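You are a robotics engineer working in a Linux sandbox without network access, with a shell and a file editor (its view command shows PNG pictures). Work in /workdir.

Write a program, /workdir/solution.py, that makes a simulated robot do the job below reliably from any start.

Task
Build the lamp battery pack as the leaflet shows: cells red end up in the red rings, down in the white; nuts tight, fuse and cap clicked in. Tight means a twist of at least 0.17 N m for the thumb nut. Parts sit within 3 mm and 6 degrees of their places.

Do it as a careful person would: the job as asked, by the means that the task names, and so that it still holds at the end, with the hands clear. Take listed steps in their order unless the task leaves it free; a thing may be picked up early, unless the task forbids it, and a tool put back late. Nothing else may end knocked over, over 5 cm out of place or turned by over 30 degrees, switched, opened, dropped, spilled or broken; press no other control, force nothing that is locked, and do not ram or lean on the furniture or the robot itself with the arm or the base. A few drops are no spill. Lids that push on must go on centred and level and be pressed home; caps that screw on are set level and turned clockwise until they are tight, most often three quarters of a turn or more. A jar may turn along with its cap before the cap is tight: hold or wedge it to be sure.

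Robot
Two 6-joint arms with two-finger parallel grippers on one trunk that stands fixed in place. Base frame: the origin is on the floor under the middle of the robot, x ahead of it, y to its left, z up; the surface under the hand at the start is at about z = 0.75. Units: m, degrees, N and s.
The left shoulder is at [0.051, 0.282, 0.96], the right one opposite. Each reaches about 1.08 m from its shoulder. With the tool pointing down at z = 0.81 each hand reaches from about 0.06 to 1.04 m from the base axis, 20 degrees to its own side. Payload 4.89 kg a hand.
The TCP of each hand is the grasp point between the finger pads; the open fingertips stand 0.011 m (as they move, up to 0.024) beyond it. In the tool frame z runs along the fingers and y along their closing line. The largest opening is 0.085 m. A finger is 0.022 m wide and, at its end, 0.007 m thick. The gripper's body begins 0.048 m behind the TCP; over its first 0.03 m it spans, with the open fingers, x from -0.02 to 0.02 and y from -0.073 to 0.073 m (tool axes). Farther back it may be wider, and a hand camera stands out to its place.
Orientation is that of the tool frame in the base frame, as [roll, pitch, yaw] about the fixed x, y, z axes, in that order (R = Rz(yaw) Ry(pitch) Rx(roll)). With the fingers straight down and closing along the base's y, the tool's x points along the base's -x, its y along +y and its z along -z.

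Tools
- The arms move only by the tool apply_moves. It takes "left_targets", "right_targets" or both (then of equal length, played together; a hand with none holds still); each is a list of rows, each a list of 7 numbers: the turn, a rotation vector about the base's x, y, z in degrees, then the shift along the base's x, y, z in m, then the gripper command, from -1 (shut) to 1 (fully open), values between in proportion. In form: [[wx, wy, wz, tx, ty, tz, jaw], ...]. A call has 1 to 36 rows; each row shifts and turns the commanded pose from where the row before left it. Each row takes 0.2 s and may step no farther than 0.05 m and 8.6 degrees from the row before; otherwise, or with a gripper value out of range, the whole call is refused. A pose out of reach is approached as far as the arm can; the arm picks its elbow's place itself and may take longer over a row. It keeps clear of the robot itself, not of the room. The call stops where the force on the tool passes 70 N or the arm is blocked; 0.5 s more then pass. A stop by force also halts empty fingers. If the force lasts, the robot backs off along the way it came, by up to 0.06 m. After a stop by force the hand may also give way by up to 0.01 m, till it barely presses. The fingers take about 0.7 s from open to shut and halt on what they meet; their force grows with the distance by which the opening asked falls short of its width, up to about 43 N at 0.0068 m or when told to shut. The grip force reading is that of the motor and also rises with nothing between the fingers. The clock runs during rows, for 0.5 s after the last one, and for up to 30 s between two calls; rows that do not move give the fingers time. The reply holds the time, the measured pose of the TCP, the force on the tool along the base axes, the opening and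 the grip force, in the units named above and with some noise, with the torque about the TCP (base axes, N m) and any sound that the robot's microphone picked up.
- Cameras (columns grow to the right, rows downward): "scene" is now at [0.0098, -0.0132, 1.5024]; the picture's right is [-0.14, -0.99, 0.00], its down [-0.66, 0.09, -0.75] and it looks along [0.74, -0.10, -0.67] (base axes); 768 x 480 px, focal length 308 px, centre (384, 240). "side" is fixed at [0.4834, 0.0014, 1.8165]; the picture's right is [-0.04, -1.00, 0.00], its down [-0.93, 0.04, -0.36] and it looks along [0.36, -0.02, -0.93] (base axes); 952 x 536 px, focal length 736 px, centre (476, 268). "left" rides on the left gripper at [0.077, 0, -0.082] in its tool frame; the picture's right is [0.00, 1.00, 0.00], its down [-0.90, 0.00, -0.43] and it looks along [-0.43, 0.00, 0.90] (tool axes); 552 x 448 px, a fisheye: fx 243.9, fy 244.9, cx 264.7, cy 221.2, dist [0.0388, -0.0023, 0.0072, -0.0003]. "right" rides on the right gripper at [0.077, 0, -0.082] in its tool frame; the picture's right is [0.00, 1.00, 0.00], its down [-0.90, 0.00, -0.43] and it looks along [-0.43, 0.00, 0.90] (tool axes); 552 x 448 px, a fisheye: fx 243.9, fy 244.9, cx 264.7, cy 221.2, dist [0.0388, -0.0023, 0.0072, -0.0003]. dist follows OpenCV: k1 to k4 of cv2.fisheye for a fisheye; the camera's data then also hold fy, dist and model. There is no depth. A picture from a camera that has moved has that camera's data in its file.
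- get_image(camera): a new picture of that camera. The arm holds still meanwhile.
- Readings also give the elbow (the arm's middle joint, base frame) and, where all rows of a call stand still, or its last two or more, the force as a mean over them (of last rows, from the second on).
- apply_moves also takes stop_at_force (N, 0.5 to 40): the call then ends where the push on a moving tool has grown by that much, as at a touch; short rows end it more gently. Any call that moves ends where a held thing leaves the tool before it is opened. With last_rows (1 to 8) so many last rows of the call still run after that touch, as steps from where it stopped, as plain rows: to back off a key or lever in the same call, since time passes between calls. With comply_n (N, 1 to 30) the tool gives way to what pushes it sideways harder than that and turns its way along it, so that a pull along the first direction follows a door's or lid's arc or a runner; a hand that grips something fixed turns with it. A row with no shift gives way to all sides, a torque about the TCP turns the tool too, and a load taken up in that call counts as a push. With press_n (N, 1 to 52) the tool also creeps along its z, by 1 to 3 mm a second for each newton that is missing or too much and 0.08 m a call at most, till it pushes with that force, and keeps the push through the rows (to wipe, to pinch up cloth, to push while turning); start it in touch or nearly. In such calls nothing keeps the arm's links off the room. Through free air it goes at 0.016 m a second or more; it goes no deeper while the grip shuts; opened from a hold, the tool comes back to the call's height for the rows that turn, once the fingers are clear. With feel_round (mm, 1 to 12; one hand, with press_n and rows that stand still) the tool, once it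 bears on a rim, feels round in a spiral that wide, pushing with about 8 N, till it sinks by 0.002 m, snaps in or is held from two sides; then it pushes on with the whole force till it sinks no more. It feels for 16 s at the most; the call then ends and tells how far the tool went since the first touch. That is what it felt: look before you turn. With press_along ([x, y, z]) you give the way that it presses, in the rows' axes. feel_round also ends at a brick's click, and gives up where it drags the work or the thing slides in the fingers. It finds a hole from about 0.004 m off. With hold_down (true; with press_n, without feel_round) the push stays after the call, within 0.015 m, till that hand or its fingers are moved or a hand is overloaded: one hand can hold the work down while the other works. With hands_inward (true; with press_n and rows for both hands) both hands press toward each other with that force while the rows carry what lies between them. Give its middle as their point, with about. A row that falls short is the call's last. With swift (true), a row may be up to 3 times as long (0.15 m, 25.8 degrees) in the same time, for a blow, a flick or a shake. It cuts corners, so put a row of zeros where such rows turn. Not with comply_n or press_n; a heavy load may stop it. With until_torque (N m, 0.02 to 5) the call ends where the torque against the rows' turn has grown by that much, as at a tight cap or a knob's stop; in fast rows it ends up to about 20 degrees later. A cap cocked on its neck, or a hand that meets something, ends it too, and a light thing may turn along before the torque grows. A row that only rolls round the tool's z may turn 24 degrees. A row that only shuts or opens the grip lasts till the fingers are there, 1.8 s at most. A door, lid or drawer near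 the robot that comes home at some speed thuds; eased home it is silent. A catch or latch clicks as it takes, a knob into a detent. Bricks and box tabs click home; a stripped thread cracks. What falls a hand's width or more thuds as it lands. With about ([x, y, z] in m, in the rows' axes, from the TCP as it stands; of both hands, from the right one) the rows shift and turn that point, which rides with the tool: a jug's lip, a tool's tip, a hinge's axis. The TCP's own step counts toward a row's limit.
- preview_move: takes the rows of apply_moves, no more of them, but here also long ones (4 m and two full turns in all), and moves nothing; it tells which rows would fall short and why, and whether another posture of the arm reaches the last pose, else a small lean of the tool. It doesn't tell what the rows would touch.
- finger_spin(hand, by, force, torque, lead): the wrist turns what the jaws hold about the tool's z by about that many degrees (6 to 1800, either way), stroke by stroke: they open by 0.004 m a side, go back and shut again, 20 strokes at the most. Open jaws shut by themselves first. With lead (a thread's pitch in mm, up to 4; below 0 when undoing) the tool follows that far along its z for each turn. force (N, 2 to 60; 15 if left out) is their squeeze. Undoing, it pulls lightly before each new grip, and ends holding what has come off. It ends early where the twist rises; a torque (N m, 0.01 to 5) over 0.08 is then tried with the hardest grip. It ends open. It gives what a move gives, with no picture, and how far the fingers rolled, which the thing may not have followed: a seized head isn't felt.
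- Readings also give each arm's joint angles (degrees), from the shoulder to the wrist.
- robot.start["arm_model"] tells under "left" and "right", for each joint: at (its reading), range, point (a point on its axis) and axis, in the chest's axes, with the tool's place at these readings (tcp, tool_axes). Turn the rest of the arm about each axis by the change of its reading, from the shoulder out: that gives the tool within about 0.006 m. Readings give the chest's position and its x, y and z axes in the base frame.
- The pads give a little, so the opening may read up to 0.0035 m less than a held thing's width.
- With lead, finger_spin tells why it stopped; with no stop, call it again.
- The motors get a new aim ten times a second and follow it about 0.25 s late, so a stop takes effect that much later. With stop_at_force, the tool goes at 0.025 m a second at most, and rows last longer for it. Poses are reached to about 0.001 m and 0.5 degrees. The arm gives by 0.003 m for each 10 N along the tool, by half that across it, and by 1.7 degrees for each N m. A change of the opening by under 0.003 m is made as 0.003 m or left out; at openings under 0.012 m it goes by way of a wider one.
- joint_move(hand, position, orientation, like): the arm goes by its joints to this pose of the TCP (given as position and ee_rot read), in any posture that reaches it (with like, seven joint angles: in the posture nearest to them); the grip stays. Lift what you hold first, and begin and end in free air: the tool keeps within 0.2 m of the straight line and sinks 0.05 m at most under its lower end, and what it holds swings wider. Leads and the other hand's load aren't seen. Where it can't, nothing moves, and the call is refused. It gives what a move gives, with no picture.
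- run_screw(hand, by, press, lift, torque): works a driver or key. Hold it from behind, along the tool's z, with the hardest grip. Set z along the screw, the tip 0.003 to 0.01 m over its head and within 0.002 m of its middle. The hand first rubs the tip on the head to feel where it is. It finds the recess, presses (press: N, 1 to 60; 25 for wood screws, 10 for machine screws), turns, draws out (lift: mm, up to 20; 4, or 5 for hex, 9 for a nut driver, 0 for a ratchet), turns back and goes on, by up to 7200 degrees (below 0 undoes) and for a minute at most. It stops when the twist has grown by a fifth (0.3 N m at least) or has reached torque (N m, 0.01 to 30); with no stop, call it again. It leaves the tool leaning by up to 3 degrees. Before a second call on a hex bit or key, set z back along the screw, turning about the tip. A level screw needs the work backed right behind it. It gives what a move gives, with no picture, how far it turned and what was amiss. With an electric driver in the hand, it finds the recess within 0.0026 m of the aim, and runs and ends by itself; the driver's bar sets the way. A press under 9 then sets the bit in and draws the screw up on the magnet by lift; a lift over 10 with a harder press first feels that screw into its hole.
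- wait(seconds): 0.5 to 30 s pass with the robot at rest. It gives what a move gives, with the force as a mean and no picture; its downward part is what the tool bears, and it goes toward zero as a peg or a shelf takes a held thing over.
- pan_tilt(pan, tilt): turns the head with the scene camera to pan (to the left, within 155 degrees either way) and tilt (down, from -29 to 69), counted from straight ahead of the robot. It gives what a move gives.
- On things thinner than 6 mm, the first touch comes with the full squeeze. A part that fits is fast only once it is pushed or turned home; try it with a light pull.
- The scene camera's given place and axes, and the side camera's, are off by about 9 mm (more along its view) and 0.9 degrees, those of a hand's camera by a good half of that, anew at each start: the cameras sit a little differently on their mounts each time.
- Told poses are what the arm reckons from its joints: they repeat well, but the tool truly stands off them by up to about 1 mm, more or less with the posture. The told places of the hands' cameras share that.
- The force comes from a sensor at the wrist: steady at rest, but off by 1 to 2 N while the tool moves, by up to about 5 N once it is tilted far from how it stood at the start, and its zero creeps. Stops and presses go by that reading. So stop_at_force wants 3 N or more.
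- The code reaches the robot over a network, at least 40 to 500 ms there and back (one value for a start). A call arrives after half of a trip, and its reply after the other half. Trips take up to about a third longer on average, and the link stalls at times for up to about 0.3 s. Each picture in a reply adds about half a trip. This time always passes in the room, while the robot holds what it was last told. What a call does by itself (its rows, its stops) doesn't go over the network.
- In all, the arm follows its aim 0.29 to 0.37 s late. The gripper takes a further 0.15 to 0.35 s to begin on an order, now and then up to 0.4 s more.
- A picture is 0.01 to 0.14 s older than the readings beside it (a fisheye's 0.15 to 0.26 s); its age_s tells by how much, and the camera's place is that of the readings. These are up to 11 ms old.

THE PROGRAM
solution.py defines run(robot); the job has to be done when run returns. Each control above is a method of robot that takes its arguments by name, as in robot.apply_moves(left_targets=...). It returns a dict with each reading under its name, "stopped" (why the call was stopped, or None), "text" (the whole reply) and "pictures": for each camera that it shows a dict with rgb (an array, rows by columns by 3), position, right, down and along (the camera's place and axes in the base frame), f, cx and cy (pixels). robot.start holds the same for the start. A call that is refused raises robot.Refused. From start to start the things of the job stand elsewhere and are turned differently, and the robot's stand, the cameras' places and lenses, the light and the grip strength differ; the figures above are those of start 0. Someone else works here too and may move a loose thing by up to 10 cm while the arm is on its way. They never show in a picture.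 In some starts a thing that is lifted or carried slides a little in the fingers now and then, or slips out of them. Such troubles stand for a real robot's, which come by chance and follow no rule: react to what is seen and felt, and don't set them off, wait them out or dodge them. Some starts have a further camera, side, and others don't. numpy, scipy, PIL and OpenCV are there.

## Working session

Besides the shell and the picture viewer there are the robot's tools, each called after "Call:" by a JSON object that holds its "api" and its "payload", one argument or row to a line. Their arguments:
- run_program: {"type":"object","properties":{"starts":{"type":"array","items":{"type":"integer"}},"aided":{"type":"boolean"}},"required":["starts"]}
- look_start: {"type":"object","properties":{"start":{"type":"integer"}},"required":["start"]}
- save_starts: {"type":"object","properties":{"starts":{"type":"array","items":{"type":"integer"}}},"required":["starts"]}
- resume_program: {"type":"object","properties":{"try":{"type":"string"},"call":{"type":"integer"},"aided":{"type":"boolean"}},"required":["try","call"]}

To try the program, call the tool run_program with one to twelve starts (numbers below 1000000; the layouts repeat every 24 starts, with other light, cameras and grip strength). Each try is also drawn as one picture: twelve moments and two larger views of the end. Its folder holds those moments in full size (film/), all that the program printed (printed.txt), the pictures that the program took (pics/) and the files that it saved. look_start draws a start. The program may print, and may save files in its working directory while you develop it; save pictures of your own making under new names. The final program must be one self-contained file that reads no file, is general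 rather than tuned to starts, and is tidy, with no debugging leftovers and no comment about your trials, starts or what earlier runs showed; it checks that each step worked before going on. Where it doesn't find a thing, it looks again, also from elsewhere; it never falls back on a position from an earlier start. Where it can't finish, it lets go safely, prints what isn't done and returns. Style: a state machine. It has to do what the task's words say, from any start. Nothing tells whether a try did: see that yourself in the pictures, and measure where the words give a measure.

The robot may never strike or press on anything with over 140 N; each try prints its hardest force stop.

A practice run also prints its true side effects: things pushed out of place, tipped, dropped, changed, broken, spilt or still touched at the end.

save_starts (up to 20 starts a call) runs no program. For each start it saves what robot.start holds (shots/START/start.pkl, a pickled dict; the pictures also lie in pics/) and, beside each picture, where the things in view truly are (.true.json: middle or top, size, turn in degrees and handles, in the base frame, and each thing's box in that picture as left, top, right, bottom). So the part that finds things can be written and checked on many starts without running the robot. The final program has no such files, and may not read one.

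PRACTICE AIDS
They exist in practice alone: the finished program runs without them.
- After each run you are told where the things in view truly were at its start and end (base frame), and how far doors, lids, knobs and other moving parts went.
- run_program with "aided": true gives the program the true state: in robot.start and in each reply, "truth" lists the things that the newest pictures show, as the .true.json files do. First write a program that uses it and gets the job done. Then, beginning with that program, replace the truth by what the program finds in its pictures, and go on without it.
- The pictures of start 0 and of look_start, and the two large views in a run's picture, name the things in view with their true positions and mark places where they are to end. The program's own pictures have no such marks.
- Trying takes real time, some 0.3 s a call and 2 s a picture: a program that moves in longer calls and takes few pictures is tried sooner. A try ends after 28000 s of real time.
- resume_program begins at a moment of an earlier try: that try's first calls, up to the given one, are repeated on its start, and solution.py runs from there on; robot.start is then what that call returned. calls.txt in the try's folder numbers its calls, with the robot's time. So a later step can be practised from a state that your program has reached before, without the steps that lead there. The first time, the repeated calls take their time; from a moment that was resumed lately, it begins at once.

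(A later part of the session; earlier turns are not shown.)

```bash
cd /workdir; cat src/0*.py src/10_geometry.py src/20_kit.py src/30_arm.py
```

```text
"""Builds the lamp battery pack with two arms and their hand cameras.

The hand cameras are calibrated on the holder's rings and every loose part is found
in their pictures. A state machine then takes the parts in the leaflet's order: it
plans a transfer (straight to the seat, or by way of a resting place where the part
is stood up or passed to the other hand), picks, checks the grip, places and verifies.
Lengths are in metres, angles in degrees, forces in newtons.
"""
import functools
import itertools
import math
from dataclasses import dataclass, field

import cv2
import numpy as np
from scipy import ndimage
from scipy.optimize import least_squares
from scipy.spatial.transform import Rotation

# --------------------------------------------------------------------------- geometry

MM = 0.001
EX, EY, EZ = np.eye(3)


def unit(v):
    v = np.asarray(v, float)
    return v / (np.linalg.norm(v, axis=-1, keepdims=True) + 1e-12)


def turn(axis, degrees):
    return cv2.Rodrigues(np.asarray(axis, float) * math.radians(degrees))[0]


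def pose(position=(0, 0, 0), rotation=None):
    T = np.eye(4)
    T[:3, 3] = position
    if rotation is not None:
        T[:3, :3] = rotation
    return T


def inverse(T):
    return pose(-T[:3, :3].T @ T[:3, 3], T[:3, :3].T)


def transform(T, points):
    return np.asarray(points, float) @ T[:3, :3].T + T[:3, 3]


def shifted(T, offset):
    return pose(T[:3, 3] + offset, T[:3, :3])


def angle_between(a, b):
    return math.degrees(math.acos(np.clip(unit(a) @ unit(b), -1, 1)))


def heading(v):
    return math.degrees(math.atan2(v[1], v[0]))


def level(degrees):
    """The level unit vector with this heading."""
    return turn(EZ, degrees) @ EX


def swing(a, b):
    """The shortest rotation that takes direction a to direction b."""
    axis = np.cross(a, b)
    if np.linalg.norm(axis) < 1e-9:
        axis = np.cross(a, EX if abs(a[0]) < 0.9 else EY)
    return turn(unit(axis), angle_between(a, b))


def rotation_vector(R):
    return np.degrees(Rotation.from_matrix(R).as_rotvec())


@dataclass
class Solid:
    """A box or an upright cylinder in its own frame T, in one colour."""
    T: np.ndarray
    half: np.ndarray
    round: bool = False
    paint: str = ""

    def bounds(self):
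        reach = np.abs(self.T[:3, :3]) @ self.half
        return self.T[:3, 3] - reach, self.T[:3, 3] + reach

    def moved(self, T):
        return Solid(T @ self.T, self.half, self.round, self.paint)

    def grown(self, by):
        return Solid(self.T, np.maximum(self.half + by, 1e-6), self.round, self.paint)

    def distance(self, points):
        """Signed distance of points from the surface."""
        q = (points - self.T[:3, 3]) @ self.T[:3, :3]
        if self.round:
            d = np.stack([np.hypot(q[..., 0], q[..., 1]), np.abs(q[..., 2])], -1) - self.half[1:]
        else:
            d = np.abs(q) - self.half
        return np.linalg.norm(np.maximum(d, 0), axis=-1) + np.minimum(d.max(-1), 0)

    def hit(self, origin, rays):
        """How far unit rays from one origin go before they enter; infinite for a miss."""
        o = (origin - self.T[:3, 3]) @ self.T[:3, :3]
        d = rays @ self.T[:3, :3] + 1e-12
        a, b = (-self.half - o) / d, (self.half - o) / d
        near, far = np.minimum(a, b).max(-1), np.maximum(a, b).min(-1)
        if self.round:
            square = d[..., 0] ** 2 + d[..., 1] ** 2
            middle = -(d[..., :2] @ o[:2]) / square
            spread = middle ** 2 - (o[:2] @ o[:2] - self.half[0] ** 2) / square
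            root = np.sqrt(np.maximum(spread, 0))
            near, far = np.maximum(near, middle - root), np.minimum(far, middle + root)
        return np.where((near < far) & (near > 0), near, np.inf)

    def skin(self, spacing):
        """Points spread over the surface."""
        ticks = [np.linspace(-h, h, int(math.ceil(2 * h / spacing)) + 1) for h in self.half]
        if self.round:
            count = max(8, int(2 * math.pi * self.half[0] / spacing))
            rim = [level(a) * self.half[0] for a in np.arange(count) * 360 / count]
            points = np.array([p + z * EZ for z in ticks[2] for p in rim])
        else:
            points = np.array(list(itertools.product(*ticks)))
            points = points[(np.abs(points) >= self.half - 1e-9).any(1)]
        return transform(self.T, points)

    def outline(self, eye, spacing):
        """Points on the edges, and on a cylinder's limbs as seen from the eye, with their directions."""
        ticks = [np.arange(-n, n + 1) * h / (n + 0.7) for h, n in zip(self.half, (self.half // spacing).astype(int))]
        ends = (self.half[2], -self.half[2]) if self.half[2] > 0.1 * MM else (self.half[2],)
        lines = []
        if self.round:
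            angles = np.linspace(0, 2 * math.pi, max(12, int(2 * math.pi * self.half[0] / spacing)), endpoint=False)
            out = np.stack([np.cos(angles), np.sin(angles), 0 * angles], 1)
            lines += [(out * self.half[0] + z * EZ, np.cross(EZ, out)) for z in ends]
            seen_from = transform(inverse(self.T), eye)
            aside = math.degrees(math.acos(min(1, self.half[0] / (math.hypot(*seen_from[:2]) + 1e-9))))
            corners = [level(heading(seen_from) + a) * self.half[0] for a in (aside, -aside)]
        else:
            corners = [self.half * (a, b, 0) for a in (1, -1) for b in (1, -1)]
            for z, sign, (k, along) in itertools.product(ends, (1, -1), ((0, EX), (1, EY))):
                lines.append((np.outer(ticks[k], along) + sign * self.half * (EX + EY - along) + z * EZ, along))
        if len(ends) == 2:
            lines += [(np.outer(ticks[2], EZ) + corner, EZ) for corner in corners]
        points = np.concatenate([p for p, _ in lines])
        tangents = np.concatenate([np.broadcast_to(t, p.shape) for p, t in lines])
        return transform(self.T, points), tangents @ self.T[:3, :3].T


def box(x, y, z, paint=""):
    """A box from its three spans in millimetres; a single number is a centred size."""
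    spans = np.array([(-s / 2, s / 2) if np.isscalar(s) else sorted(s) for s in (x, y, z)]) * MM
    return Solid(pose(spans.mean(1)), (spans[:, 1] - spans[:, 0]) / 2, False, paint)


def rod(diameter, z, paint="", at=(0, 0)):
    """An upright cylinder, in millimetres."""
    solid = box(diameter, diameter, z, paint).moved(pose((at[0] * MM, at[1] * MM, 0)))
    solid.round = True
    return solid


def clearance(points, solids, least=0.05):
    """The least distance from any of the points to any of the solids, up to a limit."""
    low, high = points.min(0), points.max(0)
    for solid in solids:
        if (np.maximum(solid.bounds[0] - high, low - solid.bounds[1]) < max(least, 0)).all():
            least = min(least, solid.distance(points).min())
    return least


def cast(solids, origin, rays):
    """For each unit ray the distance to the first solid it meets, and that solid's index (-1 for none)."""
    depth, index = np.full(rays.shape[:-1], np.inf), np.full(rays.shape[:-1], -1)
    for k, solid in enumerate(solids):
        way = solid.T[:3, 3] - origin
        passing = way @ way - solid.half @ solid.half
        near = rays @ way > (math.sqrt(passing) if passing > 0 else -np.inf)
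        if near.any():
            hit = solid.hit(origin, rays[near])
            index[near] = np.where(hit < depth[near], k, index[near])
            depth[near] = np.minimum(hit, depth[near])
    return depth, index


# --------------------------------------------------------------------------- the kit
# The jig's frame lies in the middle of the holder's top face: x across the holder,
# y along it towards the circuit board's slot, z up. Shapes are given in millimetres.

TABLE_HEIGHT = 0.75
TABLE_LEVEL, BOARD_LEVEL = -38 * MM, -26 * MM
RINGS = [(x, y, "red" if y in (36, -12) else "white") for x in (21, -21) for y in (36, 12, -12, -36)]
STUDS = (60, -60)

FIXTURES = [
    box((-430, 400), 1220, (-80, -38)),                         # table
    box(330, 820, (-38, -26)),                                  # board
    box((440, 600), 3000, (-700, 1500)),                        # wall
    box(104, 116, (-26, -18)), box(52, 212, (-26, -18)),        # holder's rails
    box((-2, 92), (168, 352), (-26, -8)),                       # cell tray
    box((-121, -59), (192, 208), (-26, -10)),                   # circuit board's stand
    box((-104.5, -75.5), (281.5, 298.5), (-26, -12)),           # fuse's stand
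    box((-103.5, -76.5), (346.5, 373.5), (-26, -10)),           # cap's stand
    box((-115, -65), (-280, -160), (-26, -16)),                 # contact plate's stand
    *(rod(5, (-26, -16), at=(x, -325)) for x in (-70, -120))]   # nut pegs

UPRIGHT, INVERTED, LYING = np.eye(3), turn(EX, 180), turn(EX, 90)


@dataclass(eq=False)
class Kind:
    """A sort of part. Its first solid is the one it is known by; z is up as it is fitted."""
    name: str
    solids: list
    count: int = 1
    topples: bool = True

    def __post_init__(self):
        self.main = self.solids[0]
        self.radius = max(np.linalg.norm(np.abs(s.T[:3, 3]) + s.half) for s in self.solids)
        self.spacing = np.clip(self.radius / 15, 1.5 * MM, 4 * MM)
        self.skin = np.concatenate([s.skin(max(6 * MM, self.radius / 10)) for s in self.solids])


HOLDER = Kind("holder", [
    box(76.4, 184, (-14, 0)), box(82, 190, (-26, -14)),
    *(rod(24.2, (0, 0.02), paint, (x, y)) for x, y, paint in RINGS),
    *(rod(19.2, (0, 0.04), "black", (x, y)) for x, y, _ in RINGS),
    box(49, (78.8, 81.2), (0, 0.04), "black"), box(15, (-81.6, -78.4), (0, 0.04), "black"),
    *(rod(6, (0, 79), at=(0, y)) for y in STUDS)])
LEAFLET = Kind("leaflet", [
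    box((0, 0.2), 420, (0, 297), "white").moved(pose(rotation=turn(EY, 50))),
    box((0.2, 20), 420, (0, 297)).moved(pose(rotation=turn(EY, 50)))])
CELL = Kind("cell", [
    rod(18, (-32, 20.2), "teal"), rod(18, (20.2, 31.2), "red"),
    rod(7.4, (31.2, 32.5), "steel"), rod(14.6, (-32.5, -32), "steel")], count=8)
CIRCUIT = Kind("circuit board", [box(48, 1.6, 56, "green")])
FUSE = Kind("fuse", [box(19, 6, 15, "gold"), *(box(x, 2.4, (-15.5, -7.5), "steel") for x in ((2, 7), (-7, -2)))])
PLATE = Kind("contact plate", [
    box(14, 28, (0, 12), "black"), box(66, 138, (-3, 0), "white"),
    *(rod(7.4, (0, 0.02), "black", (0, y)) for y in STUDS)], topples=False)
COVER = Kind("cover", [
    box(82, 190, 80, "orange"), rod(25, (40, 56), "black"),
    *(rod(7, (40, 40.02), "black", (0, y)) for y in STUDS)], topples=False)
NUT = Kind("thumb nut", [rod(23.5, 12.4, "gold"), rod(20, 13, "gold"), rod(6.4, 13.04, "black")], count=2)
CAP = Kind("socket cap", [rod(22, (-3.6, 2.8), "red"), rod(19, 8, "red"), rod(11, (-14, -4), "red")])
KINDS = (COVER, CELL, CIRCUIT, CAP, FUSE, NUT, PLATE)


@dataclass(eq=False)
class Part:
    kind: Kind
    T: np.ndarray
    seated: bool = False

    @property
    def position(self):
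        return self.T[:3, 3]

    @property
    def axis(self):
        return self.T[:3, 2]

    def solids(self):
        return [s.moved(self.T) for s in self.kind.solids]

    def levelled(self):
        """The nearest pose in which the part stands or lies flat."""
        R = self.T[:3, :3]
        ups = [EZ, -EZ] + ([unit(R[2] * (1, 1, 0))] if self.kind.main.round else [EX, -EX, EY, -EY])
        return pose(self.position, swing(R @ max(ups, key=lambda up: R[2] @ up), EZ) @ R)

    @property
    def leans(self):
        return np.linalg.norm(rotation_vector(self.levelled()[:3, :3] @ self.T[:3, :3].T)) > 4


# --------------------------------------------------------------------------- the arms

SIDES = {"left": 1, "right": -1}
SHOULDER = np.array([0.06, 0.42, 0.0])   # left arm's base in the chest's frame
UPPER_ARM, FOREARM, WRIST_ASIDE, WRIST_AHEAD, TOOL_LENGTH = 0.425, 0.392, 0.134, 0.1, 0.242
JOINT_LOW = np.array([-165, -90, 12, -60, 25, -171])
JOINT_HIGH = np.array([165, 108, 158, 265, 155, 171])
FULL_OPENING = 0.085
PAD_HALF_WIDTH = 0.011
FINGERS_DOWN = np.diag([-1.0, 1.0, -1.0])
CAMERA_IN_TOOL = np.array([0.077, 0.0, -0.082])


def tool_rotation(yaw, tilt=0.0):
    """Fingers down, tilted about their closing line towards the heading yaw."""
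    return turn(EZ, yaw) @ turn(EY, -tilt) @ FINGERS_DOWN


def fingertip_reach(opening):
    """How far the fingertips stand beyond the TCP."""
    return math.sqrt(0.0575 ** 2 - (opening / 2 - 0.0057) ** 2) - 0.0333


@functools.lru_cache(None)
def gripper_solids(opening_mm):
    """The fingers, and the body behind them, in the tool's frame."""
    half, tip = opening_mm / 2, fingertip_reach(opening_mm * MM) / MM
    fingers, body = [], [box(40, 76, (-110, -48)), box((-55, -20), 34, (-125, -78)), rod(82, (-200, -108))]
    for s in (1, -1):
        fingers += [box(22, (s * half, s * (half + 7)), (tip - 38, tip)),
                    box(15, (s * (half + 7), s * (half + 13)), (tip - 42, tip - 7))]
        body.append(box(28, (s * half, s * (half + 35)), (tip - 58, tip - 41)))
        for width, a, b in ((28, (half + 27, tip - 53), (57, -80)), (39, (half + 7, tip - 58), (13, -88))):
            start, end = np.array([0, s * a[0], a[1]]), np.array([0, s * b[0], b[1]])
            link = box(width, 17, (0, np.linalg.norm(end - start)))
            body.append(link.moved(pose(start * MM, swing(EZ, unit(end - start)))))
    return fingers, body


@functools.lru_cache(None)
def gripper_points(opening_mm):
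    fingers, body = gripper_solids(opening_mm)
    camera = box((40, 102), 36, (-135, -76))
    return (np.concatenate([s.skin(5.5 * MM) for s in fingers]),
            np.concatenate([s.skin(14 * MM) for s in body + [camera]]))


class Kinematics:
    """Closed-form kinematics of one arm, elbow up; the right arm mirrors the left."""

    def __init__(self, side, chest):
        self.mirror = np.array([1.0, SIDES[side], 1.0])
        self.base = np.asarray(chest) * self.mirror + SHOULDER

    def joints(self, T):
        """Joint angles for a tool pose; None where the links don't reach."""
        x, z = T[:3, 0] * self.mirror, T[:3, 2] * self.mirror
        wrist = T[:3, 3] * self.mirror - TOOL_LENGTH * z - self.base
        bearing = math.atan2(wrist[1], wrist[0]) + math.asin(min(1, WRIST_ASIDE / math.hypot(*wrist[:2])))
        ahead = np.array([math.cos(bearing), math.sin(bearing), 0])
        aside = np.array([-ahead[1], ahead[0], 0])
        axis = unit(np.cross(z, aside))
        end = wrist - WRIST_AHEAD * axis
        r, h = end @ ahead, end[2]
        bend = (r * r + h * h - UPPER_ARM ** 2 - FOREARM ** 2) / (2 * UPPER_ARM * FOREARM)
        if abs(bend) > 1:
            return None
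        q3 = math.acos(bend)
        q2 = math.atan2(r, h) - math.atan2(FOREARM * math.sin(q3), UPPER_ARM + FOREARM * bend)
        q4 = q2 + q3 - math.atan2(-axis[2], axis @ ahead)
        return np.degrees([-bearing, q2, q3, q4, math.acos(-z @ aside),
                           math.atan2(np.cross(axis, x) @ z, -axis @ x)])

    def solve(self, T):
        """Joint angles well within their ranges, or None."""
        q = self.joints(T)
        return q if q is not None and (q > JOINT_LOW).all() and (q < JOINT_HIGH).all() else None

    def forward(self, q):
        """The tool's pose, and points along the middle of the forearm and the wrist."""
        ahead, aside = level(-q[0]), level(90 - q[0])
        elbow = self.base + UPPER_ARM * (turn(aside, q[1]) @ EZ)
        end = elbow + FOREARM * (turn(aside, q[1] + q[2]) @ EZ)
        axis = turn(aside, q[1] + q[2] - q[3]) @ ahead
        knuckle = end - WRIST_ASIDE * aside
        wrist = knuckle + WRIST_AHEAD * axis
        z = turn(axis, q[4]) @ -aside
        x = turn(-z, q[5]) @ -axis
        spine = np.array([(elbow + end) / 2, end, end + 0.03 * aside, (end + knuckle) / 2, knuckle,
                          knuckle - 0.02 * axis, (knuckle + wrist) / 2, wrist, wrist - 0.02 * z]) * self.mirror
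        x, z, tcp = x * self.mirror, z * self.mirror, (wrist + TOOL_LENGTH * z) * self.mirror
        return pose(tcp, np.stack([x, np.cross(z, x), z], 1)), spine

cat: 'src/0*.py': No such file or directory
```

```bash
cd /workdir; cat src/40_camera.py src/45_vision.py
```

```text
# --------------------------------------------------------------------------- pictures


class Lens:
    """A hand camera's fisheye."""

    def __init__(self, picture):
        self.focal = np.array([picture["f"], picture["fy"]])
        self.centre = np.array([picture["cx"], picture["cy"]])
        self.series = np.r_[list(picture["dist"])[::-1], 1.0]
        self.size = np.array(picture["rgb"].shape[1::-1])

    def project(self, v):
        off = np.hypot(v[..., 0], v[..., 1]) + 1e-12
        angle = np.minimum(np.arctan2(off, v[..., 2]), 1.5)
        return v[..., :2] * (angle * np.polyval(self.series, angle * angle) / off)[..., None] * self.focal + self.centre

    def rays(self, pixels):
        flat = (pixels - self.centre) / self.focal
        radius = np.linalg.norm(flat, axis=-1, keepdims=True) + 1e-12
        table = np.linspace(0, 1.5, 300)
        angle = np.interp(radius, table * np.polyval(self.series, table * table), table)
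        return np.concatenate([flat / radius * np.sin(angle), np.cos(angle)], -1)


def sample(image, pixels):
    """The image's values at these pixels, interpolated."""
    flat = pixels.reshape(-1, 2).astype(np.float32)
    grid = np.resize(flat, (len(flat) // 1000 + 1, 1000, 2))
    values = cv2.remap(image, grid, None, cv2.INTER_LINEAR)
    return values.reshape(-1, *image.shape[2:])[:len(flat)].reshape(*pixels.shape[:-1], *image.shape[2:])


def ramp(value, zero, one):
    return np.clip((value - zero) / (one - zero), 0, 1)


HUES = {"red": (-25, 12), "orange": (13, 32), "gold": (30, 68), "green": (72, 145), "teal": (157, 190)}
HOLDER_GREY = np.array([0.96, 1.0, 1.035])


class View:
    """A picture from a hand camera, and the hand's state when it was taken."""

    def __init__(self, hand, picture):
        self.hand, self.lens, self.rgb = hand, Lens(picture), picture["rgb"]
        axes = np.stack([picture[name] for name in ("right", "down", "along")], 1)
        self.told = pose(picture["position"], Rotation.from_matrix(axes).as_matrix())
        self.tool, self.opening = hand.told, hand.opening
        self.tints = {}

    @property
    def T(self):
        return inverse(self.hand.jig) @ self.told @ self.hand.mount

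    @property
    def eye(self):
        return self.T[:3, 3]

    @property
    def light(self):
        """The picture in linear light, in which blur doesn't shift an edge."""
        return cv2.LUT(self.rgb, np.linspace(0, 1, 256, dtype=np.float32) ** 2.2)

    def project(self, points):
        return self.lens.project(transform(inverse(self.T), points))

    def rays(self, pixels):
        return self.lens.rays(pixels) @ self.T[:3, :3].T

    def frames(self, pixels, border=4):
        """Which pixels lie in the picture's lit circle."""
        off = pixels - self.lens.centre
        return ((pixels > border) & (pixels < self.lens.size - 1 - border)).all(-1) \
            & (np.hypot(off[..., 0], off[..., 1]) < 1.06 * self.lens.focal[0] - border)

    def gripper(self, grown):
        fingers, body = gripper_solids(round(self.opening / MM))
        tool = inverse(self.hand.jig) @ self.tool
        return [s.moved(tool).grown(grown) for s in fingers] + [s.moved(tool).grown(3 * grown) for s in body]

    def sees(self, points, solids=()):
        """Which points are in the picture, hidden neither by the gripper nor by these solids."""
        depth, _ = cast([*solids, *self.gripper(2 * MM)], self.eye, unit(points - self.eye))
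        return self.frames(self.project(points)) & (depth > np.linalg.norm(points - self.eye, axis=-1) - MM)

    def tint(self, paint):
        """How well each pixel suits a paint, from 0 to 255."""
        if paint not in self.tints:
            hue, saturation, value = cv2.split(cv2.cvtColor(
                cv2.GaussianBlur((self.rgb / self.hand.grey).astype(np.float32), (0, 0), 0.6), cv2.COLOR_RGB2HSV))
            if paint in HUES:
                hue = (hue + 60) % 360 - 60
                low, high = HUES[paint]
                tint = ramp(saturation, 0.33, 0.53) * ramp(saturation * value, 0.06, 0.14) \
                    * ramp(hue, low - 3, low + 3) * ramp(hue, high + 3, high - 3)
            elif paint == "black":
                tint = ramp(value, 0.8, 0.35) * ramp(saturation * value, 0.2, 0.1)
            elif paint == "knob":
                around = cv2.morphologyEx(self.tint("white"), cv2.MORPH_CLOSE, np.ones((25, 25)))
                tint = self.tint("black") / 255 * ramp(around, 20, 100)
            elif paint == "white":
                top = min(1.9, 250 / self.hand.grey[1])
                tint = ramp(value * (1 - saturation), 0.55 * top, top)
            else:
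                tint = ramp(saturation, 0.2, 0.08) * ramp(value, 0.4, 0.7)
            self.tints[paint] = np.uint8(255 * tint)
        return self.tints[paint]

    def suits(self, paint, pixels):
        return sample(self.tint(paint), pixels) / 255


# --------------------------------------------------------------------------- measuring parts


class Trace:
    """Points on a part's outline, and where one picture shows that outline."""

    def __init__(self, part, view, others, reach):
        self.view = view
        eye = transform(inverse(part.T), view.eye)
        points, tangents = map(np.concatenate, zip(*(s.outline(eye, part.kind.spacing) for s in part.kind.solids)))
        pixels = view.project(transform(part.T, points))
        normals = unit(view.project(transform(part.T, points + 1e-4 * tangents)) - pixels)[:, ::-1] * (1, -1)

        # An outline point counts where it is in plain sight and has different paints on its two sides.
        own = part.solids()
        solids = own + list(others) + view.gripper(1.2 * MM)
        depth, index = cast(solids, view.eye, view.rays(pixels + normals * np.array([-0.5, 0, 0.5])[:, None, None]))
        distance = np.linalg.norm(points - eye, axis=1)
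        paints = np.array([s.paint for s in solids] + [""])[index]
        mine = (index >= 0) & (index < len(own))
        keep = view.frames(pixels, reach + 4) & (depth[1] > distance - 0.5 * MM) & (paints[0] != paints[2]) \
            & (mine[0] | mine[2]) & (mine | (depth > distance - 1.5 * MM)).all(0)
        points, pixels, normals, paints, mine = points[keep], pixels[keep], normals[keep], paints[:, keep], mine[:, keep]

        # The change of paint along the normal gives the edge roughly; the change of colour there gives it finely.
        steps = np.arange(-reach - 1, reach + 1.01, 0.5)
        line = pixels[:, None] + normals[:, None] * steps[:, None]
        lead = np.zeros(line.shape[:2])
        for paint in set(paints.ravel()) - {""}:
            lead += ((paints[0] == paint) * 1.0 - (paints[2] == paint))[:, None] * view.suits(paint, line)
        fall = lead[:, :-4] - lead[:, 4:]
        best = np.argmax(fall * np.exp(-0.5 * (steps[2:-2] / (1.5 * reach)) ** 2), 1)
        offset, steps = steps[2:-2][best], np.arange(-2.5, 2.51, 0.5)
        greyless = 0.8 * np.isin(paints, list(HUES)).any(0)[:, None]
        for _ in range(2):
            light = sample(view.light, pixels[:, None] + normals[:, None] * (offset[:, None] + steps)[..., None])
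            contrast = light[:, -3:].mean(1) - light[:, :3].mean(1)
            lighter = contrast.mean(1)
            contrast -= greyless * lighter[:, None]
            change = np.einsum("nsc,nc->ns", light[:, 2:] - light[:, :-2], unit(contrast)).clip(0) ** 2 + 1e-12
            offset = offset + change @ steps[1:-1] / change.sum(1)
        found = (fall[np.arange(len(best)), best] > 0.18) & (np.abs(offset) < reach + 1)

        self.expected = len(points)
        self.points, self.normals = points[found], normals[found]
        self.seen = (pixels + normals * offset[:, None])[found]
        self.darkward = -(lighter / (light.mean((1, 2)) + 0.01)).clip(-1, 1)[found]

    def misses(self, T, bloom=0.0):
        """How many pixels the outline of a part at pose T lies off the one seen."""
        return ((self.view.project(transform(T, self.points)) - self.seen) * self.normals).sum(1) + bloom * self.darkward


def adjust(place, doubt, part, views, others, reaches):
    """Lays a part's outline on the pictures by changing the numbers that place() takes, each within its doubt.

    Returns the share of the outline that is then met.
    """
    x = np.zeros(len(doubt) + 1)
    for reach in reaches:
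        traces = [Trace(part, view, others, reach) for view in views]
        slack = 0.4 + 0.15 * reach

        def residuals(x):
            place(x[:-1] * doubt)
            scaled = [(t.misses(part.T, x[-1]) / slack, 0.3 + len(t.points) / 100) for t in traces]
            return np.concatenate([np.sign(r) * np.sqrt(np.log1p(r * r) / share) for r, share in scaled] + [x])

        x = least_squares(residuals, x, diff_step=1e-3, max_nfev=8, method="trf").x
        place(x[:-1] * doubt)
    met = sum((np.abs(t.misses(part.T, x[-1])) < 1).sum() for t in traces)
    return met / max(10, sum(t.expected for t in traces))


def nudged(T, change, axes=UPRIGHT):
    """A pose shifted (first three numbers) and turned (last three) about its own origin."""
    return pose(T[:3, 3] + axes @ change[:3], turn(axes @ change[3:], 1) @ T[:3, :3])


def fit(part, views, others, shift, lean, reaches=(5, 3, 2), axes=UPRIGHT):
    """Refines a part's pose, which is in doubt by shift (mm) and lean (degrees) along and about the axes."""
    start = part.T

    def place(change):
        part.T = nudged(start, change, axes)

    return adjust(place, np.r_[np.ones(3) * shift * MM, np.ones(3) * lean], part, views, others, reaches)


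# --------------------------------------------------------------------------- the holder and the cameras

RING_CENTRES = np.array([(x, y, 0) for x, y, _ in RINGS]) * MM
RING_MATCH = 0.36


def spot_rings(view, span, yaws):
    """The best match of the holder's rings near the jig's origin: its score and the rings' middles."""
    xs, ys = (np.arange(-s, s, MM) for s in span)
    plane = np.stack(np.meshgrid(xs, ys, [0.0], indexing="ij"), -1)[:, :, 0]
    picture = sample(view.rgb, view.project(plane)).astype(np.float32)
    maps = {"red": np.maximum(picture[..., 0] - picture[..., 1], 0), "white": picture.min(2)}
    patch = np.stack(np.meshgrid(np.arange(-42, 43), np.arange(-58, 59), indexing="ij"), -1) * MM
    best = (-2, None)
    for yaw, scale in itertools.product(yaws, (0.94, 0.97, 1, 1.03, 1.06)):
        centres = RING_CENTRES @ turn(EZ, yaw).T * scale
        score = 0
        for paint, image in maps.items():
            rings = centres[[p == paint for _, _, p in RINGS], :2]
            radius = np.linalg.norm(patch[:, :, None] - rings, axis=-1).min(-1) / scale
            score += cv2.matchTemplate(image, np.float32(ramp(np.abs(radius - 10.8 * MM), 2 * MM, MM)), cv2.TM_CCOEFF_NORMED) / 2
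        i, j = np.unravel_index(score.argmax(), score.shape)
        if score[i, j] > best[0]:
            best = (score[i, j], centres + plane[i + 42, j + 58])
    return best


def find_holder(view):
    """Sets the hand's jig frame roughly, from one picture."""
    score, centres = spot_rings(view, (0.25, 0.4), range(-20, 21, 5))
    if score > RING_MATCH:
        yaw = heading(centres[:4].mean(0) - centres[4:].mean(0))
        view.hand.jig = view.hand.jig @ pose(centres.mean(0), turn(EZ, yaw))
    return score > RING_MATCH


def calibrate(hand, views):
    """Finds the camera's mount, the jig's frame and the holder's grey from pictures of the empty holder."""
    def setter():
        mount, jig = hand.mount, hand.jig

        def place(change):
            hand.mount = mount @ nudged(pose(), change[:6])
            hand.jig = jig @ nudged(pose(), np.r_[change[6:9], 0, 0, change[9]])
        return place

    matches = [(view, *spot_rings(view, (0.08, 0.09), (-4, 0, 4))) for view in views]
    pixels = [(view, view.project(centres)) for view, score, centres in matches if score > RING_MATCH]
    if len(pixels) < 4:
        return False
    doubt, place = np.array([0.01] * 3 + [1] * 3 + [0.02] * 3 + [5]), setter()

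    def residuals(x):
        place(x * doubt)
        return np.concatenate([(view.project(RING_CENTRES) - seen).ravel() for view, seen in pixels] + [x])

    place(least_squares(residuals, np.zeros(10), loss="soft_l1").x * doubt)
    bare = np.array(list(itertools.product((-30, -15, 15, 30), (-70, -55, 55, 70), (0,)))) * MM
    hand.grey = np.median(np.concatenate([sample(v.rgb, v.project(bare))[v.sees(bare)] for v in views]), 0) / HOLDER_GREY
    for view in views:
        view.tints.clear()
    return adjust(setter(), doubt, Part(HOLDER, pose()), views, FIXTURES, (3, 2, 1.5)) > 0.6
```

```bash
cd /workdir; cat src/47_find.py src/50_hand.py
```

```text
# --------------------------------------------------------------------------- finding parts

VOXEL = 4 * MM
WHOLE_TABLE = (np.array([-0.42, -0.6, TABLE_LEVEL + 3 * MM]), np.array([0.32, 0.6, 0.085]))
WEIGHTS = {"black": 0.6, "white": 0.15, "steel": 0.6, "": 0.0}


def evidence(part, views, others):
    """How much of the pictures a part explains: a sum over its pixels, and the share of its main paint that is met."""
    own, total, met = part.solids(), 0.0, []
    for view in views:
        hull = view.project(transform(part.T, part.kind.skin))
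        low, high = hull.min(0), hull.max(0)
        step = max(1.0, (high - low).max() / 40)
        pixels = np.mgrid[low[0]:high[0]:step, low[1]:high[1]:step].reshape(2, -1).T
        pixels = pixels[view.frames(pixels)]
        if len(pixels):
            index = cast(own + list(others) + view.gripper(2 * MM), view.eye, view.rays(pixels))[1]
            for k, solid in enumerate(own):
                suits = view.suits(solid.paint, pixels[index == k])
                total += WEIGHTS.get(solid.paint, 1.0) * (2 * suits - 1).sum() * step ** 2
                if k == 0 and len(suits) > 0.1 * len(pixels):
                    met.append(suits.mean())
    return total, np.mean(met or 0)


def climb(score, positions, rotations, shift, lean, rounds=5):
    """The pose with the best score, by random steps that shrink from round to round."""
    random = np.random.default_rng(0)
    for scale in 0.6 ** np.arange(rounds):
        parents = np.arange(600) % len(positions)
        fresh = (np.arange(600) >= len(positions))[:, None] * scale
        positions = positions[parents] + random.normal(size=(600, 3)) * shift * fresh
        rotations = Rotation.from_rotvec(random.normal(size=(600, 3)) * lean * fresh, True).as_matrix() @ rotations[parents]
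        best = np.argsort(-score(positions, rotations))[:12]
        positions, rotations = positions[best], rotations[best]
    return pose(positions[0], rotations[0])


def guesses(kind, centre, views):
    """Poses that fill a kind's paint about a point: standing and lying, flat and askew, either way up."""
    main = kind.main
    cloud = Solid(pose(), main.half, main.round).skin(main.half.max() / 2.5)
    shift = main.half.max() / 4 * np.array([1, 1, 0.6])

    def score(positions, rotations):
        points = np.einsum("nij,mj->nmi", rotations, cloud) + positions[:, None]
        sunk = np.maximum(-np.minimum(*(ground.distance(points).min(1) for ground in FIXTURES[:2])), 0)
        return np.mean([view.suits(main.paint, view.project(points)).mean(1) for view in views], 0) - 30 * sunk

    for attitude in (UPRIGHT, LYING)[:1 + kind.topples]:
        rotations = np.array([turn(EZ, yaw) @ attitude for yaw in range(0, 180, 15)])
        poses = [climb(score, np.tile(centre, (12, 1)), rotations, shift, (0, 0, 10))]
        if kind.topples:
            poses.append(climb(score, poses[0][None, :3, 3], poses[0][None, :3, :3], shift / 3, 20))
        for T, flip in itertools.product(poses, (UPRIGHT, INVERTED)[:1 + kind.topples]):
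            yield Part(kind, T @ pose(rotation=flip) @ inverse(main.T))


def refit(part, views, others, shift, reaches=(5, 3, 2)):
    """Fits a resting part, keeping it flat unless it clearly leans."""
    if part.leans:
        return fit(part, views, others, shift, 2 * shift, reaches)
    part.T = part.levelled()
    return fit(part, views, others, shift, (0.3, 0.3, 2 * shift), reaches)


def identify(kinds, centre, views, others):
    """The part that best accounts for a patch of paint about a point, or None."""
    views = sorted((v for v in views if v.sees(centre[None], others)[0]), key=lambda v: np.linalg.norm(v.eye - centre))[:7]
    if len(views) < 2:
        return None
    verdicts = []
    for kind in kinds:
        parts = sorted(guesses(kind, centre, views), key=lambda part: -evidence(part, views, others)[0])
        for part in [p for p in parts if not p.leans][:2] + [p for p in parts if p.leans][:1]:
            outlined = refit(part, views, others, 6)
            total, painted = evidence(part, views, others)
            sunk = clearance(transform(part.T, kind.skin), FIXTURES[:2]) < -3 * MM
            if DEBUG: print('   ',kind.name,(part.position*1e3).round(1),round(angle_between(part.axis,EZ)),round(total),round(painted,2),round(outlined,2),'sunk'*int(sunk),len(views))
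            if painted > 0.45 and outlined > 0.4 and total > 0 and not sunk:
                verdicts.append((total * outlined * (0.85 if part.leans else 1), part))
    if DEBUG: print()
    return max(verdicts, key=lambda verdict: verdict[0])[1] if verdicts else None


def discover(wanted, views, others, region=WHOLE_TABLE):
    """Finds loose parts in a region. Wanted is a list of kinds, one entry for each part that is looked for."""
    wanted, others, found = list(wanted), list(others), []
    voxels = np.mgrid[tuple(slice(a, b, VOXEL) for a, b in zip(*region))].astype(np.float32)
    shape, voxels = voxels.shape[1:], voxels.reshape(3, -1).T
    cues = {kind: "knob" if kind is PLATE else kind.main.paint for kind in KINDS if kind in wanted}
    paints = list(dict.fromkeys(cues.values()))
    votes, framed = np.zeros((len(paints), len(voxels)), np.float32), np.zeros(len(voxels), np.float32)
    for view in views:
        near = np.flatnonzero(np.linalg.norm(voxels - view.eye, axis=1) < 0.45)
        pixels = view.project(voxels[near])
        inside = view.frames(pixels)
        near, (columns, rows) = near[inside], pixels[inside].round().astype(int).T
        framed[near] += 1
        for tally, paint in zip(votes, paints):
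            tally[near] += view.tint(paint)[rows, columns] / 255

    for tally, paint in zip(votes, paints):
        likely = np.flatnonzero(tally > np.maximum(1.5, 0.3 * framed))
        likely = likely[np.min([s.distance(voxels[likely]) for s in others], 0) > MM]
        if not len(likely):
            continue
        seen = np.array([view.sees(voxels[likely], others) for view in views])
        suits = np.array([view.suits(paint, view.project(voxels[likely])) for view in views])
        filled = np.zeros(len(voxels), np.float32)
        filled[likely] = ramp((suits * seen).sum(0) / (seen.sum(0) + 1), 0.35, 0.85)
        failures = 0
        while failures < 4 and (kinds := [k for k in cues if k in wanted and cues[k] == paint]):
            size = min(kind.main.half.max() for kind in kinds)
            dense = ndimage.gaussian_filter(filled.reshape(shape), 0.4 * size / VOXEL, mode="constant").ravel()
            if filled.max() < 0.2:
                break
            centre = voxels[dense.argmax()].astype(float)
            part = identify(kinds, centre, views, others)
            spent = np.linalg.norm(voxels[likely] - centre, axis=1) < (0.5 if part else 1.3) * size
            if part:
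                spent |= np.min([s.distance(voxels[likely]) for s in part.solids()], 0) < 2 * VOXEL
                wanted.remove(part.kind)
                others += part.solids()
                found.append(part)
            failures += part is None
            filled[likely[spent]] = 0
    return found


def find_leaflet(views, others):
    """The leaflet that leans behind the board, known by its white lower margin over the table; or None."""
    face = LEAFLET.main.T[:3, :3]
    along, up = np.linspace(-0.2, 0.2, 21), np.linspace(0.01, 0.07, 5)
    inner, outer = (np.array([(0, y, inset) for y in along] + [(0, s * (0.21 - inset), z) for s in (1, -1) for z in up]) @ face.T
                    for inset in (4 * MM, -5 * MM))
    views = [view for view in views if view.eye[0] > -0.12]

    def score(positions, rotations):
        total = 0
        for view, (cloud, sign) in itertools.product(views, ((inner, 1), (outer, -1))):
            pixels = view.project(np.einsum("nij,mj->nmi", rotations, cloud) + positions[:, None])
            total += sign * (view.suits("white", pixels) * view.frames(pixels)).sum(1)
        return total

    grid = np.array(list(itertools.product(np.arange(0.17, 0.26, 0.012), np.arange(-0.3, 0.3, 0.012), [TABLE_LEVEL])))
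    leaflet = Part(LEAFLET, climb(score, grid, np.tile(UPRIGHT, (len(grid), 1, 1)), (0.01, 0.01, 0), (0, 0, 5), 6))
    outlined = fit(leaflet, views, others, (5, 5, 1), (0.1, 3, 2))
    if DEBUG: print('   leaflet',(leaflet.position*1e3).round(1),rotation_vector(leaflet.T[:3,:3]),outlined)
    return leaflet if outlined > 0.1 else None


DEBUG = False
# --------------------------------------------------------------------------- moving

FINGER_MARGIN, BODY_MARGIN, ARM_MARGIN = 0.4 * MM, 3 * MM, 70 * MM
ROW_SHIFT, ROW_TURN, ROWS_PER_CALL = 0.04, 8.0, 36


class Setback(Exception):
    """A step did not go as planned."""


class Link:
    """The robot and its newest readings."""

    def __init__(self, robot):
        self.robot = robot
        self.readings = robot.start

    def call(self, control, **arguments):
        try:
            reply = getattr(self.robot, control)(**arguments)
        except self.robot.Refused as refusal:
            raise Setback(f"{control} was refused: {refusal}") from None
        if "left_position" in reply:
            self.readings = reply
        return reply


def between(A, B, shift=ROW_SHIFT):
    """Poses along the straight way from A (left out) to B."""
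    spin = rotation_vector(B[:3, :3] @ A[:3, :3].T)
    way, angle = B[:3, 3] - A[:3, 3], np.linalg.norm(spin)
    count = max(1, math.ceil(max(np.linalg.norm(way) / shift, angle / ROW_TURN)))
    return [pose(A[:3, 3] + way * t, turn(unit(spin), angle * t) @ A[:3, :3]) for t in np.arange(1, count + 1) / count]


class Hand:
    """One arm with its gripper and camera. Poses are in the jig's frame."""

    def __init__(self, link, side):
        self.link, self.side, self.sign = link, side, SIDES[side]
        self.kinematics = Kinematics(side, link.readings["chest position"])
        self.jig = pose((0.8, 0, TABLE_HEIGHT - TABLE_LEVEL))   # the jig's frame, as this arm reckons it
        self.mount = pose()     # the camera's true frame in its told frame
        self.grey = np.full(3, 110.0)   # the camera's reading of a grey as light as the holder
        self.asked = min(self.opening, FULL_OPENING)
        self.load = None        # the part that is held
        self.grip = None        # its pose in the tool's frame

    def reading(self, name):
        return self.link.readings[f"{self.side}_{name}"]

    @property
    def opening(self):
        return self.reading("gripper_width")

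    @property
    def told(self):
        return pose(self.reading("position"), Rotation.from_euler("xyz", self.reading("ee_rot"), True).as_matrix())

    @property
    def T(self):
        return inverse(self.jig) @ self.told

    @property
    def shoulder(self):
        return transform(inverse(self.jig), self.kinematics.base * self.kinematics.mirror)

    def joints(self, T):
        return self.kinematics.solve(self.jig @ T)

    def homeward(self, point):
        """The level direction from a point towards this arm's shoulder."""
        return unit((self.shoulder - point) * (1, 1, 0))

    def room(self, T, opening, solids, load=None):
        """How much room beyond the margins the arm has at a pose; below zero where it has none."""
        q = self.joints(T)
        if q is None:
            return -1.0
        fingers, body = gripper_points(round(opening / MM))
        spine = transform(inverse(self.jig), self.kinematics.forward(q)[1])
        tests = [(transform(T, fingers), FINGER_MARGIN), (transform(T, body), BODY_MARGIN), (spine, ARM_MARGIN)]
        if load is not None:
            tests.append((transform(T, load), 0))
        least = 1.0
        for points, margin in tests:
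            least = min(least, clearance(points, solids, margin + 0.03) - margin)
            if least < 0:
                break
        return least

    def follow(self, poses, rest=0, **options):
        """Goes through the poses, a row each, and rests for some rows; returns the last reply."""
        jaw = 2 * self.asked / FULL_OPENING - 1
        told = [self.told] + [self.jig @ T for T in poses]
        rows = [[*rotation_vector(B[:3, :3] @ A[:3, :3].T), *(B[:3, 3] - A[:3, 3]), jaw] for A, B in zip(told, told[1:])]
        rows = np.array(rows + [[0] * 6 + [jaw]] * rest, float).tolist()
        for first in range(0, len(rows), ROWS_PER_CALL):
            reply = self.link.call("apply_moves", **{f"{self.side}_targets": rows[first:first + ROWS_PER_CALL]}, **options)
            if reply["stopped"]:
                break
        return reply

    def set_opening(self, opening):
        self.asked = float(np.clip(opening, 0, FULL_OPENING))
        return self.follow([], rest=1)

    def slide(self, T, shift=0.015):
        """Goes straight to a pose through free air."""
        stopped = self.follow(between(self.T, T, shift), rest=1)["stopped"]
        if stopped:
            raise Setback(stopped)

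    def sweep(self, A, B):
        """Poses from A (left out) to B along which all the joints turn evenly."""
        first, last = self.kinematics.joints(self.jig @ A), self.joints(B)
        if first is None or last is None:
            return None
        back, count = inverse(self.jig), math.ceil(np.abs(last - first).max() / ROW_TURN) + 1
        poses = [A]
        for t in np.arange(1, count + 1) / count:
            poses += between(poses[-1], back @ self.kinematics.forward(first + (last - first) * t)[0])
        return poses[1:]

    def route(self, A, B, opening, solids, load=None):
        """The lowest free way between two poses: up, across and down. None if there is none."""
        floor = max(A[2, 3], B[2, 3])
        for height, slant in itertools.product(floor + np.array([0, 0.02, 0.045, 0.07, 0.1, 0.14]), (0, 0.5, 1.2)):
            ends = [shifted(T, (height - T[2, 3]) * (EZ + slant * self.homeward(T[:3, 3]))) for T in (A, B)]
            across = self.sweep(*ends)
            if across is None:
                continue
            up, down = between(A, ends[0], 0.02), between(ends[1], B, 0.02)
            spare = [min(10 * MM, self.room(T, opening, solids, load) - MM) for T in (A, B)]
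            fine = [T for a, b in zip(ends[:1] + across, across) for T in between(a, b, 0.02)]
            if all(self.room(T, opening, solids, load) >= least
                   for leg, least in ((up, spare[0]), (down, spare[1]), (fine, min(spare))) for T in leg):
                return up + up[-1:] + across + across[-1:] + down
        return None

    def travel(self, T, solids, opening=None):
        """Goes to a pose by a free way, opening or shutting empty fingers as it goes."""
        load = None if self.load is None else transform(self.grip, self.load.kind.skin)
        way = self.route(self.T, T, max(self.opening, opening or 0), solids, load)
        if way is None:
            raise Setback(f"no free way for the {self.side} hand")
        if opening is not None:
            self.asked = opening
        stopped = self.follow(way, rest=2)["stopped"]
        if stopped:
            raise Setback(stopped)

    def viewpoint(self, point, yaw, tilt, distance, solids):
        """A pose from which the camera sees a point, drawn towards the shoulder as far as need be."""
        R = tool_rotation(yaw, tilt)
        for back in np.arange(0, 0.2, 0.02):
            T = pose(point - distance * R[:, 2] + back * self.homeward(point), R)
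            if self.joints(shifted(T, (EZ - self.homeward(point)) * 0.008)) is not None \
                    and self.room(T, FULL_OPENING, solids) > 0.012:
                return T
        return None
```

```bash
cd /workdir; cat dev/off.py dev/t_find.py dev/t_cal.py dev/e4.py dev/fake.py dev/mont.py truth.py build.sh
```

```text
import sys,time,pickle; sys.path[:0]=['/workdir','/workdir/dev']
from lib import *
from mont import mont
np.set_printoptions(precision=2,suppress=True,linewidth=170)
class OffLink:
    def __init__(s): s.readings={'chest position':[0,0,0.96],'left_gripper_width':0.085,'right_gripper_width':0.085}
def setpose(h,told,w):
    h.link.readings[h.side+'_position']=told[:3,3]; h.link.readings[h.side+'_ee_rot']=Rotation.from_matrix(told[:3,:3]).as_euler('xyz',True); h.link.readings[h.side+'_gripper_width']=w
def views_of(L):
    link=OffLink(); hands={s:Hand(link,s) for s in SIDES}; V=[]
    for l in L:
        h=hands[l['cam']]
        if 'told' in l: setpose(h,l['told'],l['w'])
        else: setpose(h,l['T'][h.side],l['w'][h.side])
        v=View(h,l['pic']); v.tag=l['tag']; V.append(v)
    return hands,V
def overlay(part,view,others=(),reach=2,r=None,scale=4,at=None):
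    t=Trace(part,view,others,reach); c=view.project(part.position if at is None else transform(part.T,at))
    r=r or int(part.kind.radius/np.linalg.norm(part.position-view.eye)*245+8); x,y=np.round(c).astype(int)
    im=cv2.getRectSubPix(view.rgb,(2*r+1,2*r+1),(float(x),float(y))); im=cv2.resize(im,(scale*(2*r+1),)*2,interpolation=cv2.INTER_CUBIC)
    for P,col in ((view.project(transform(part.T,t.points)),(0,0,255)),(t.seen,(255,0,255))):
        for p in P: cv2.circle(im,tuple(np.round(((p-[x-r,y-r]+0.5)*scale-0.5)).astype(int).tolist()),1,col,-1)
    return im
def truthT(t,y0): return np.array(t['centre'])-[0.84,y0,0.788]
from off import *
import lib; lib.DEBUG=len(sys.argv)==2
CAL=pickle.load(open('cal009.pkl','rb'))
NAME={'battery cell':CELL,'circuit board':CIRCUIT,'contact plate':PLATE,'pack cover':COVER,'plug fuse':FUSE,'thumb nut':NUT,'socket cap':CAP}
def mid(p):
    k=p.kind.skin; return transform(p.T,(k.min(0)+k.max(0))/2)
def load(s):
    D=pickle.load(open(f'/workdir/runs/009_start{s}/log.pkl','rb')); hands,V=views_of(D['log'])
    for h in hands.values(): h.jig,h.mount,h.grey=CAL[s,h.side]
    return D,hands,V
if __name__=='__main__':
  for s in map(int,sys.argv[1:]):
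    D,hands,V=load(s); t=time.time()
    others=FIXTURES+Part(HOLDER,pose()).solids()
    lf=find_leaflet(V,others); t1=time.time()
    if lf: others=others+lf.solids()
    found=discover([k for k in KINDS for _ in range(k.count)],V,others)
    msg=[]
    for tr in D['log'][0]['truth']:
        if tr['name'] not in NAME: continue
        c=truthT(tr,D['y0']); P=[p for p in found if p.kind is NAME[tr['name']]]
        if not P: msg.append('MISSING '+tr['name']); continue
        p=min(P,key=lambda p:np.linalg.norm(mid(p)-c)); e=(mid(p)-c)*1e3; tl=angle_between(p.axis,EZ); dt=abs(tl-tr['tilt'])
        if p.kind is NUT: dt=min(dt,abs(180-tl-tr['tilt']))
        if np.abs(e).max()>1.8 or dt>4: msg.append(f"{p.kind.name} {e.round(1)} tilt {tl:.0f}/{tr['tilt']}")
    print(s,len(found),'leaflet',None if lf is None else ((lf.position*1e3).round(),rotation_vector(lf.T[:3,:3]).round(1)),'%.0fs %.0fs'%(t1-t,time.time()-t1),msg,flush=True)
    pickle.dump([(p.kind.name,p.T) for p in found+([lf] if lf else [])],open(f'found{s}.pkl','wb'))
from off import *
out={}
for s in [38,28,21,23,72,59,9,12,15,17,19,3]:
    D=pickle.load(open(f'/workdir/runs/009_start{s}/log.pkl','rb')); hands,V=views_of(D['log'])
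    for h in hands.values():
        t=time.time(); v=[v for v in V if v.hand is h]
        sc=spot_rings(v[0],(0.25,0.4),[0])[0]; ok=find_holder(v[0]); j0=h.jig[:3,3]-[0.84,D['y0'],0.788]
        cv=[x for x in v if x.tag=='cal']; ok2=calibrate(h,cv)
        H=Part(HOLDER,pose()); tr=[Trace(H,x,FIXTURES,1.5) for x in cv]; m=[q.misses(H.T) for q in tr]
        each=[]
        for x in cv:
            H=Part(HOLDER,pose()); fit(H,[x],FIXTURES,(1.5,1.5,0.5),(0.2,0.2,1),(3,2)); each.append(H.position*1e3)
        print(s,h.side[0],'%.2f'%sc,ok,(j0*1e3).round(),ok2,'jig',(h.jig[:3,3]-[0.84,D['y0'],0.788])*1e3,'%.2f'%heading(h.jig[:3,0]),'mount',h.mount[:3,3]*1e3,'rms %.2f'%np.concatenate(m).std(),'found %.2f'%(sum(map(len,m))/sum(q.expected for q in tr)),'each',np.std(each,0),'%.1fs'%(time.time()-t))
        out[s,h.side]=(h.jig,h.mount,h.grey)
pickle.dump(out,open('/workdir/dev/cal009.pkl','wb'))
import pickle
def run(robot):
    link=Link(robot); hands={s:Hand(link,s) for s in SIDES}
    tr=robot.get_image(camera='side')['truth'] if 'side' in robot.start['pictures'] else robot.start['truth']
    y0=[t for t in robot.start['truth'] if t['name']=='contact plate'][0]['centre'][1]+0.22
    log=[]
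    def snap(h,tag):
        r=robot.get_image(camera=h.side)
        log.append(dict(cam=h.side,tag=tag,pic=r['pictures'][h.side],told=h.told,w=h.opening,truth=r.get('truth')))
    solids=[box((-400,600),1400,(-40,82))]
    for h in hands.values(): h.jig=pose((0.84,y0,0.788))
    park=lambda h: inverse(h.jig)@pose((0.4,0.5*h.sign,1.08),tool_rotation(0))
    hands['right'].travel(park(hands['right']),solids,FULL_OPENING)
    for h in hands.values():
        s=h.sign
        h.travel(inverse(h.jig)@pose((0.68,0.1*s,0.98),tool_rotation(0,10)),solids,FULL_OPENING); snap(h,'first')
        for yaw,tilt,d in [(0,0,0.16),(50,0,0.12),(110,0,0.12),(90,-30,0.14),(-45,25,0.14),(-80,0,0.12),(-150,0,0.12)]:
            T=h.viewpoint(np.zeros(3),yaw*s,tilt,d,solids)
            if T is None: print('none',h.side,yaw,tilt); continue
            h.travel(T,solids); snap(h,'cal')
        for x,y,yaw,tilt in [(-0.2,0.12,-40,0),(-0.2,0.4,40,0),(0.02,0.5,60,10),(0.2,0.4,10,30),(0.06,0.26,0,10),(0.2,0.12,-20,35)]:
            T=h.viewpoint(np.array([x,y*s,-0.026]),yaw*s,tilt,0.2,solids)
            if T is None: print('none',h.side,x,y); continue
            h.travel(T,solids); snap(h,'survey')
        h.travel(park(h),solids)
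    pickle.dump(dict(log=log,y0=y0,truth=tr),open('log.pkl','wb'))
import pickle,numpy as np
from scipy.spatial.transform import Rotation as Ro
class Fake:
    """kinematic stand-in for quick checks"""
    class Refused(Exception): pass
    def __init__(s,n):
        import sys; sys.path.insert(0,'/workdir'); from truth import truth
        s.start=pickle.load(open(f'/workdir/shots/{n}/start.pkl','rb')); s.start['truth']=truth(n); s.r=dict(s.start); s.rows=0
    def get_image(s,camera): return s.start
    def apply_moves(s,**k):
        for h in('left','right'):
            for row in k.get(h+'_targets',[]):
                assert np.linalg.norm(row[:3])<=8.6 and np.linalg.norm(row[3:6])<=0.05
                s.r=dict(s.r); s.rows+=1
                s.r[h+'_position']=np.array(s.r[h+'_position'])+row[3:6]
                s.r[h+'_ee_rot']=(Ro.from_rotvec(row[:3],True)*Ro.from_euler('xyz',s.r[h+'_ee_rot'],True)).as_euler('xyz',True)
                s.r[h+'_gripper_width']=(row[6]+1)*0.0425
        s.r['stopped']=None
        return s.r
import pickle,sys,numpy as np,cv2
def mont(ims,cols,out,scale=1.0,labels=None):
    ims=[cv2.resize(i,None,fx=scale,fy=scale,interpolation=cv2.INTER_CUBIC if scale>1 else cv2.INTER_AREA) if scale!=1 else i.copy() for i in ims]
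    H=max(i.shape[0] for i in ims);W=max(i.shape[1] for i in ims)
    M=np.zeros((H*((len(ims)+cols-1)//cols),W*cols,3),np.uint8)
    for k,i in enumerate(ims):
        i=np.ascontiguousarray(i)
        if labels: cv2.putText(i,str(labels[k]),(4,16),0,0.55,(255,255,0),1)
        M[k//cols*H:k//cols*H+i.shape[0],k%cols*W:k%cols*W+i.shape[1]]=i
    cv2.imwrite(out,M[...,::-1])
import json,glob,pickle,sys
def truth(s):
    out=[]
    for f in sorted(glob.glob(f'/workdir/shots/{s}/pics/*.true.json')):
        for t in json.load(open(f))['things']:
            if not any(o['name']==t['name'] and o['centre']==t['centre'] for o in out): out.append(t)
    return sorted(out,key=lambda t:(t['name'],t['tilt']))
if __name__=='__main__':
  for s in range(int(sys.argv[1]),int(sys.argv[2])):
    d=pickle.load(open(f'shots/{s}/start.pkl','rb'))
    print('---',s,list(d['pictures']),d['left_position'],d['right_position'],d['chest position'],d['head pan, tilt'])
    for t in truth(s): print('  ',t['name'][:13].ljust(13),t['centre'],t['yaw'],t['tilt'],t['foot_top_z'], t['size'] if s<1 else '')
#!/bin/bash
cd /workdir; cat src/*.py > dev/lib.py; cat src/*.py "$@" > solution.py; python3 -m py_compile solution.py && wc -l solution.py
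```

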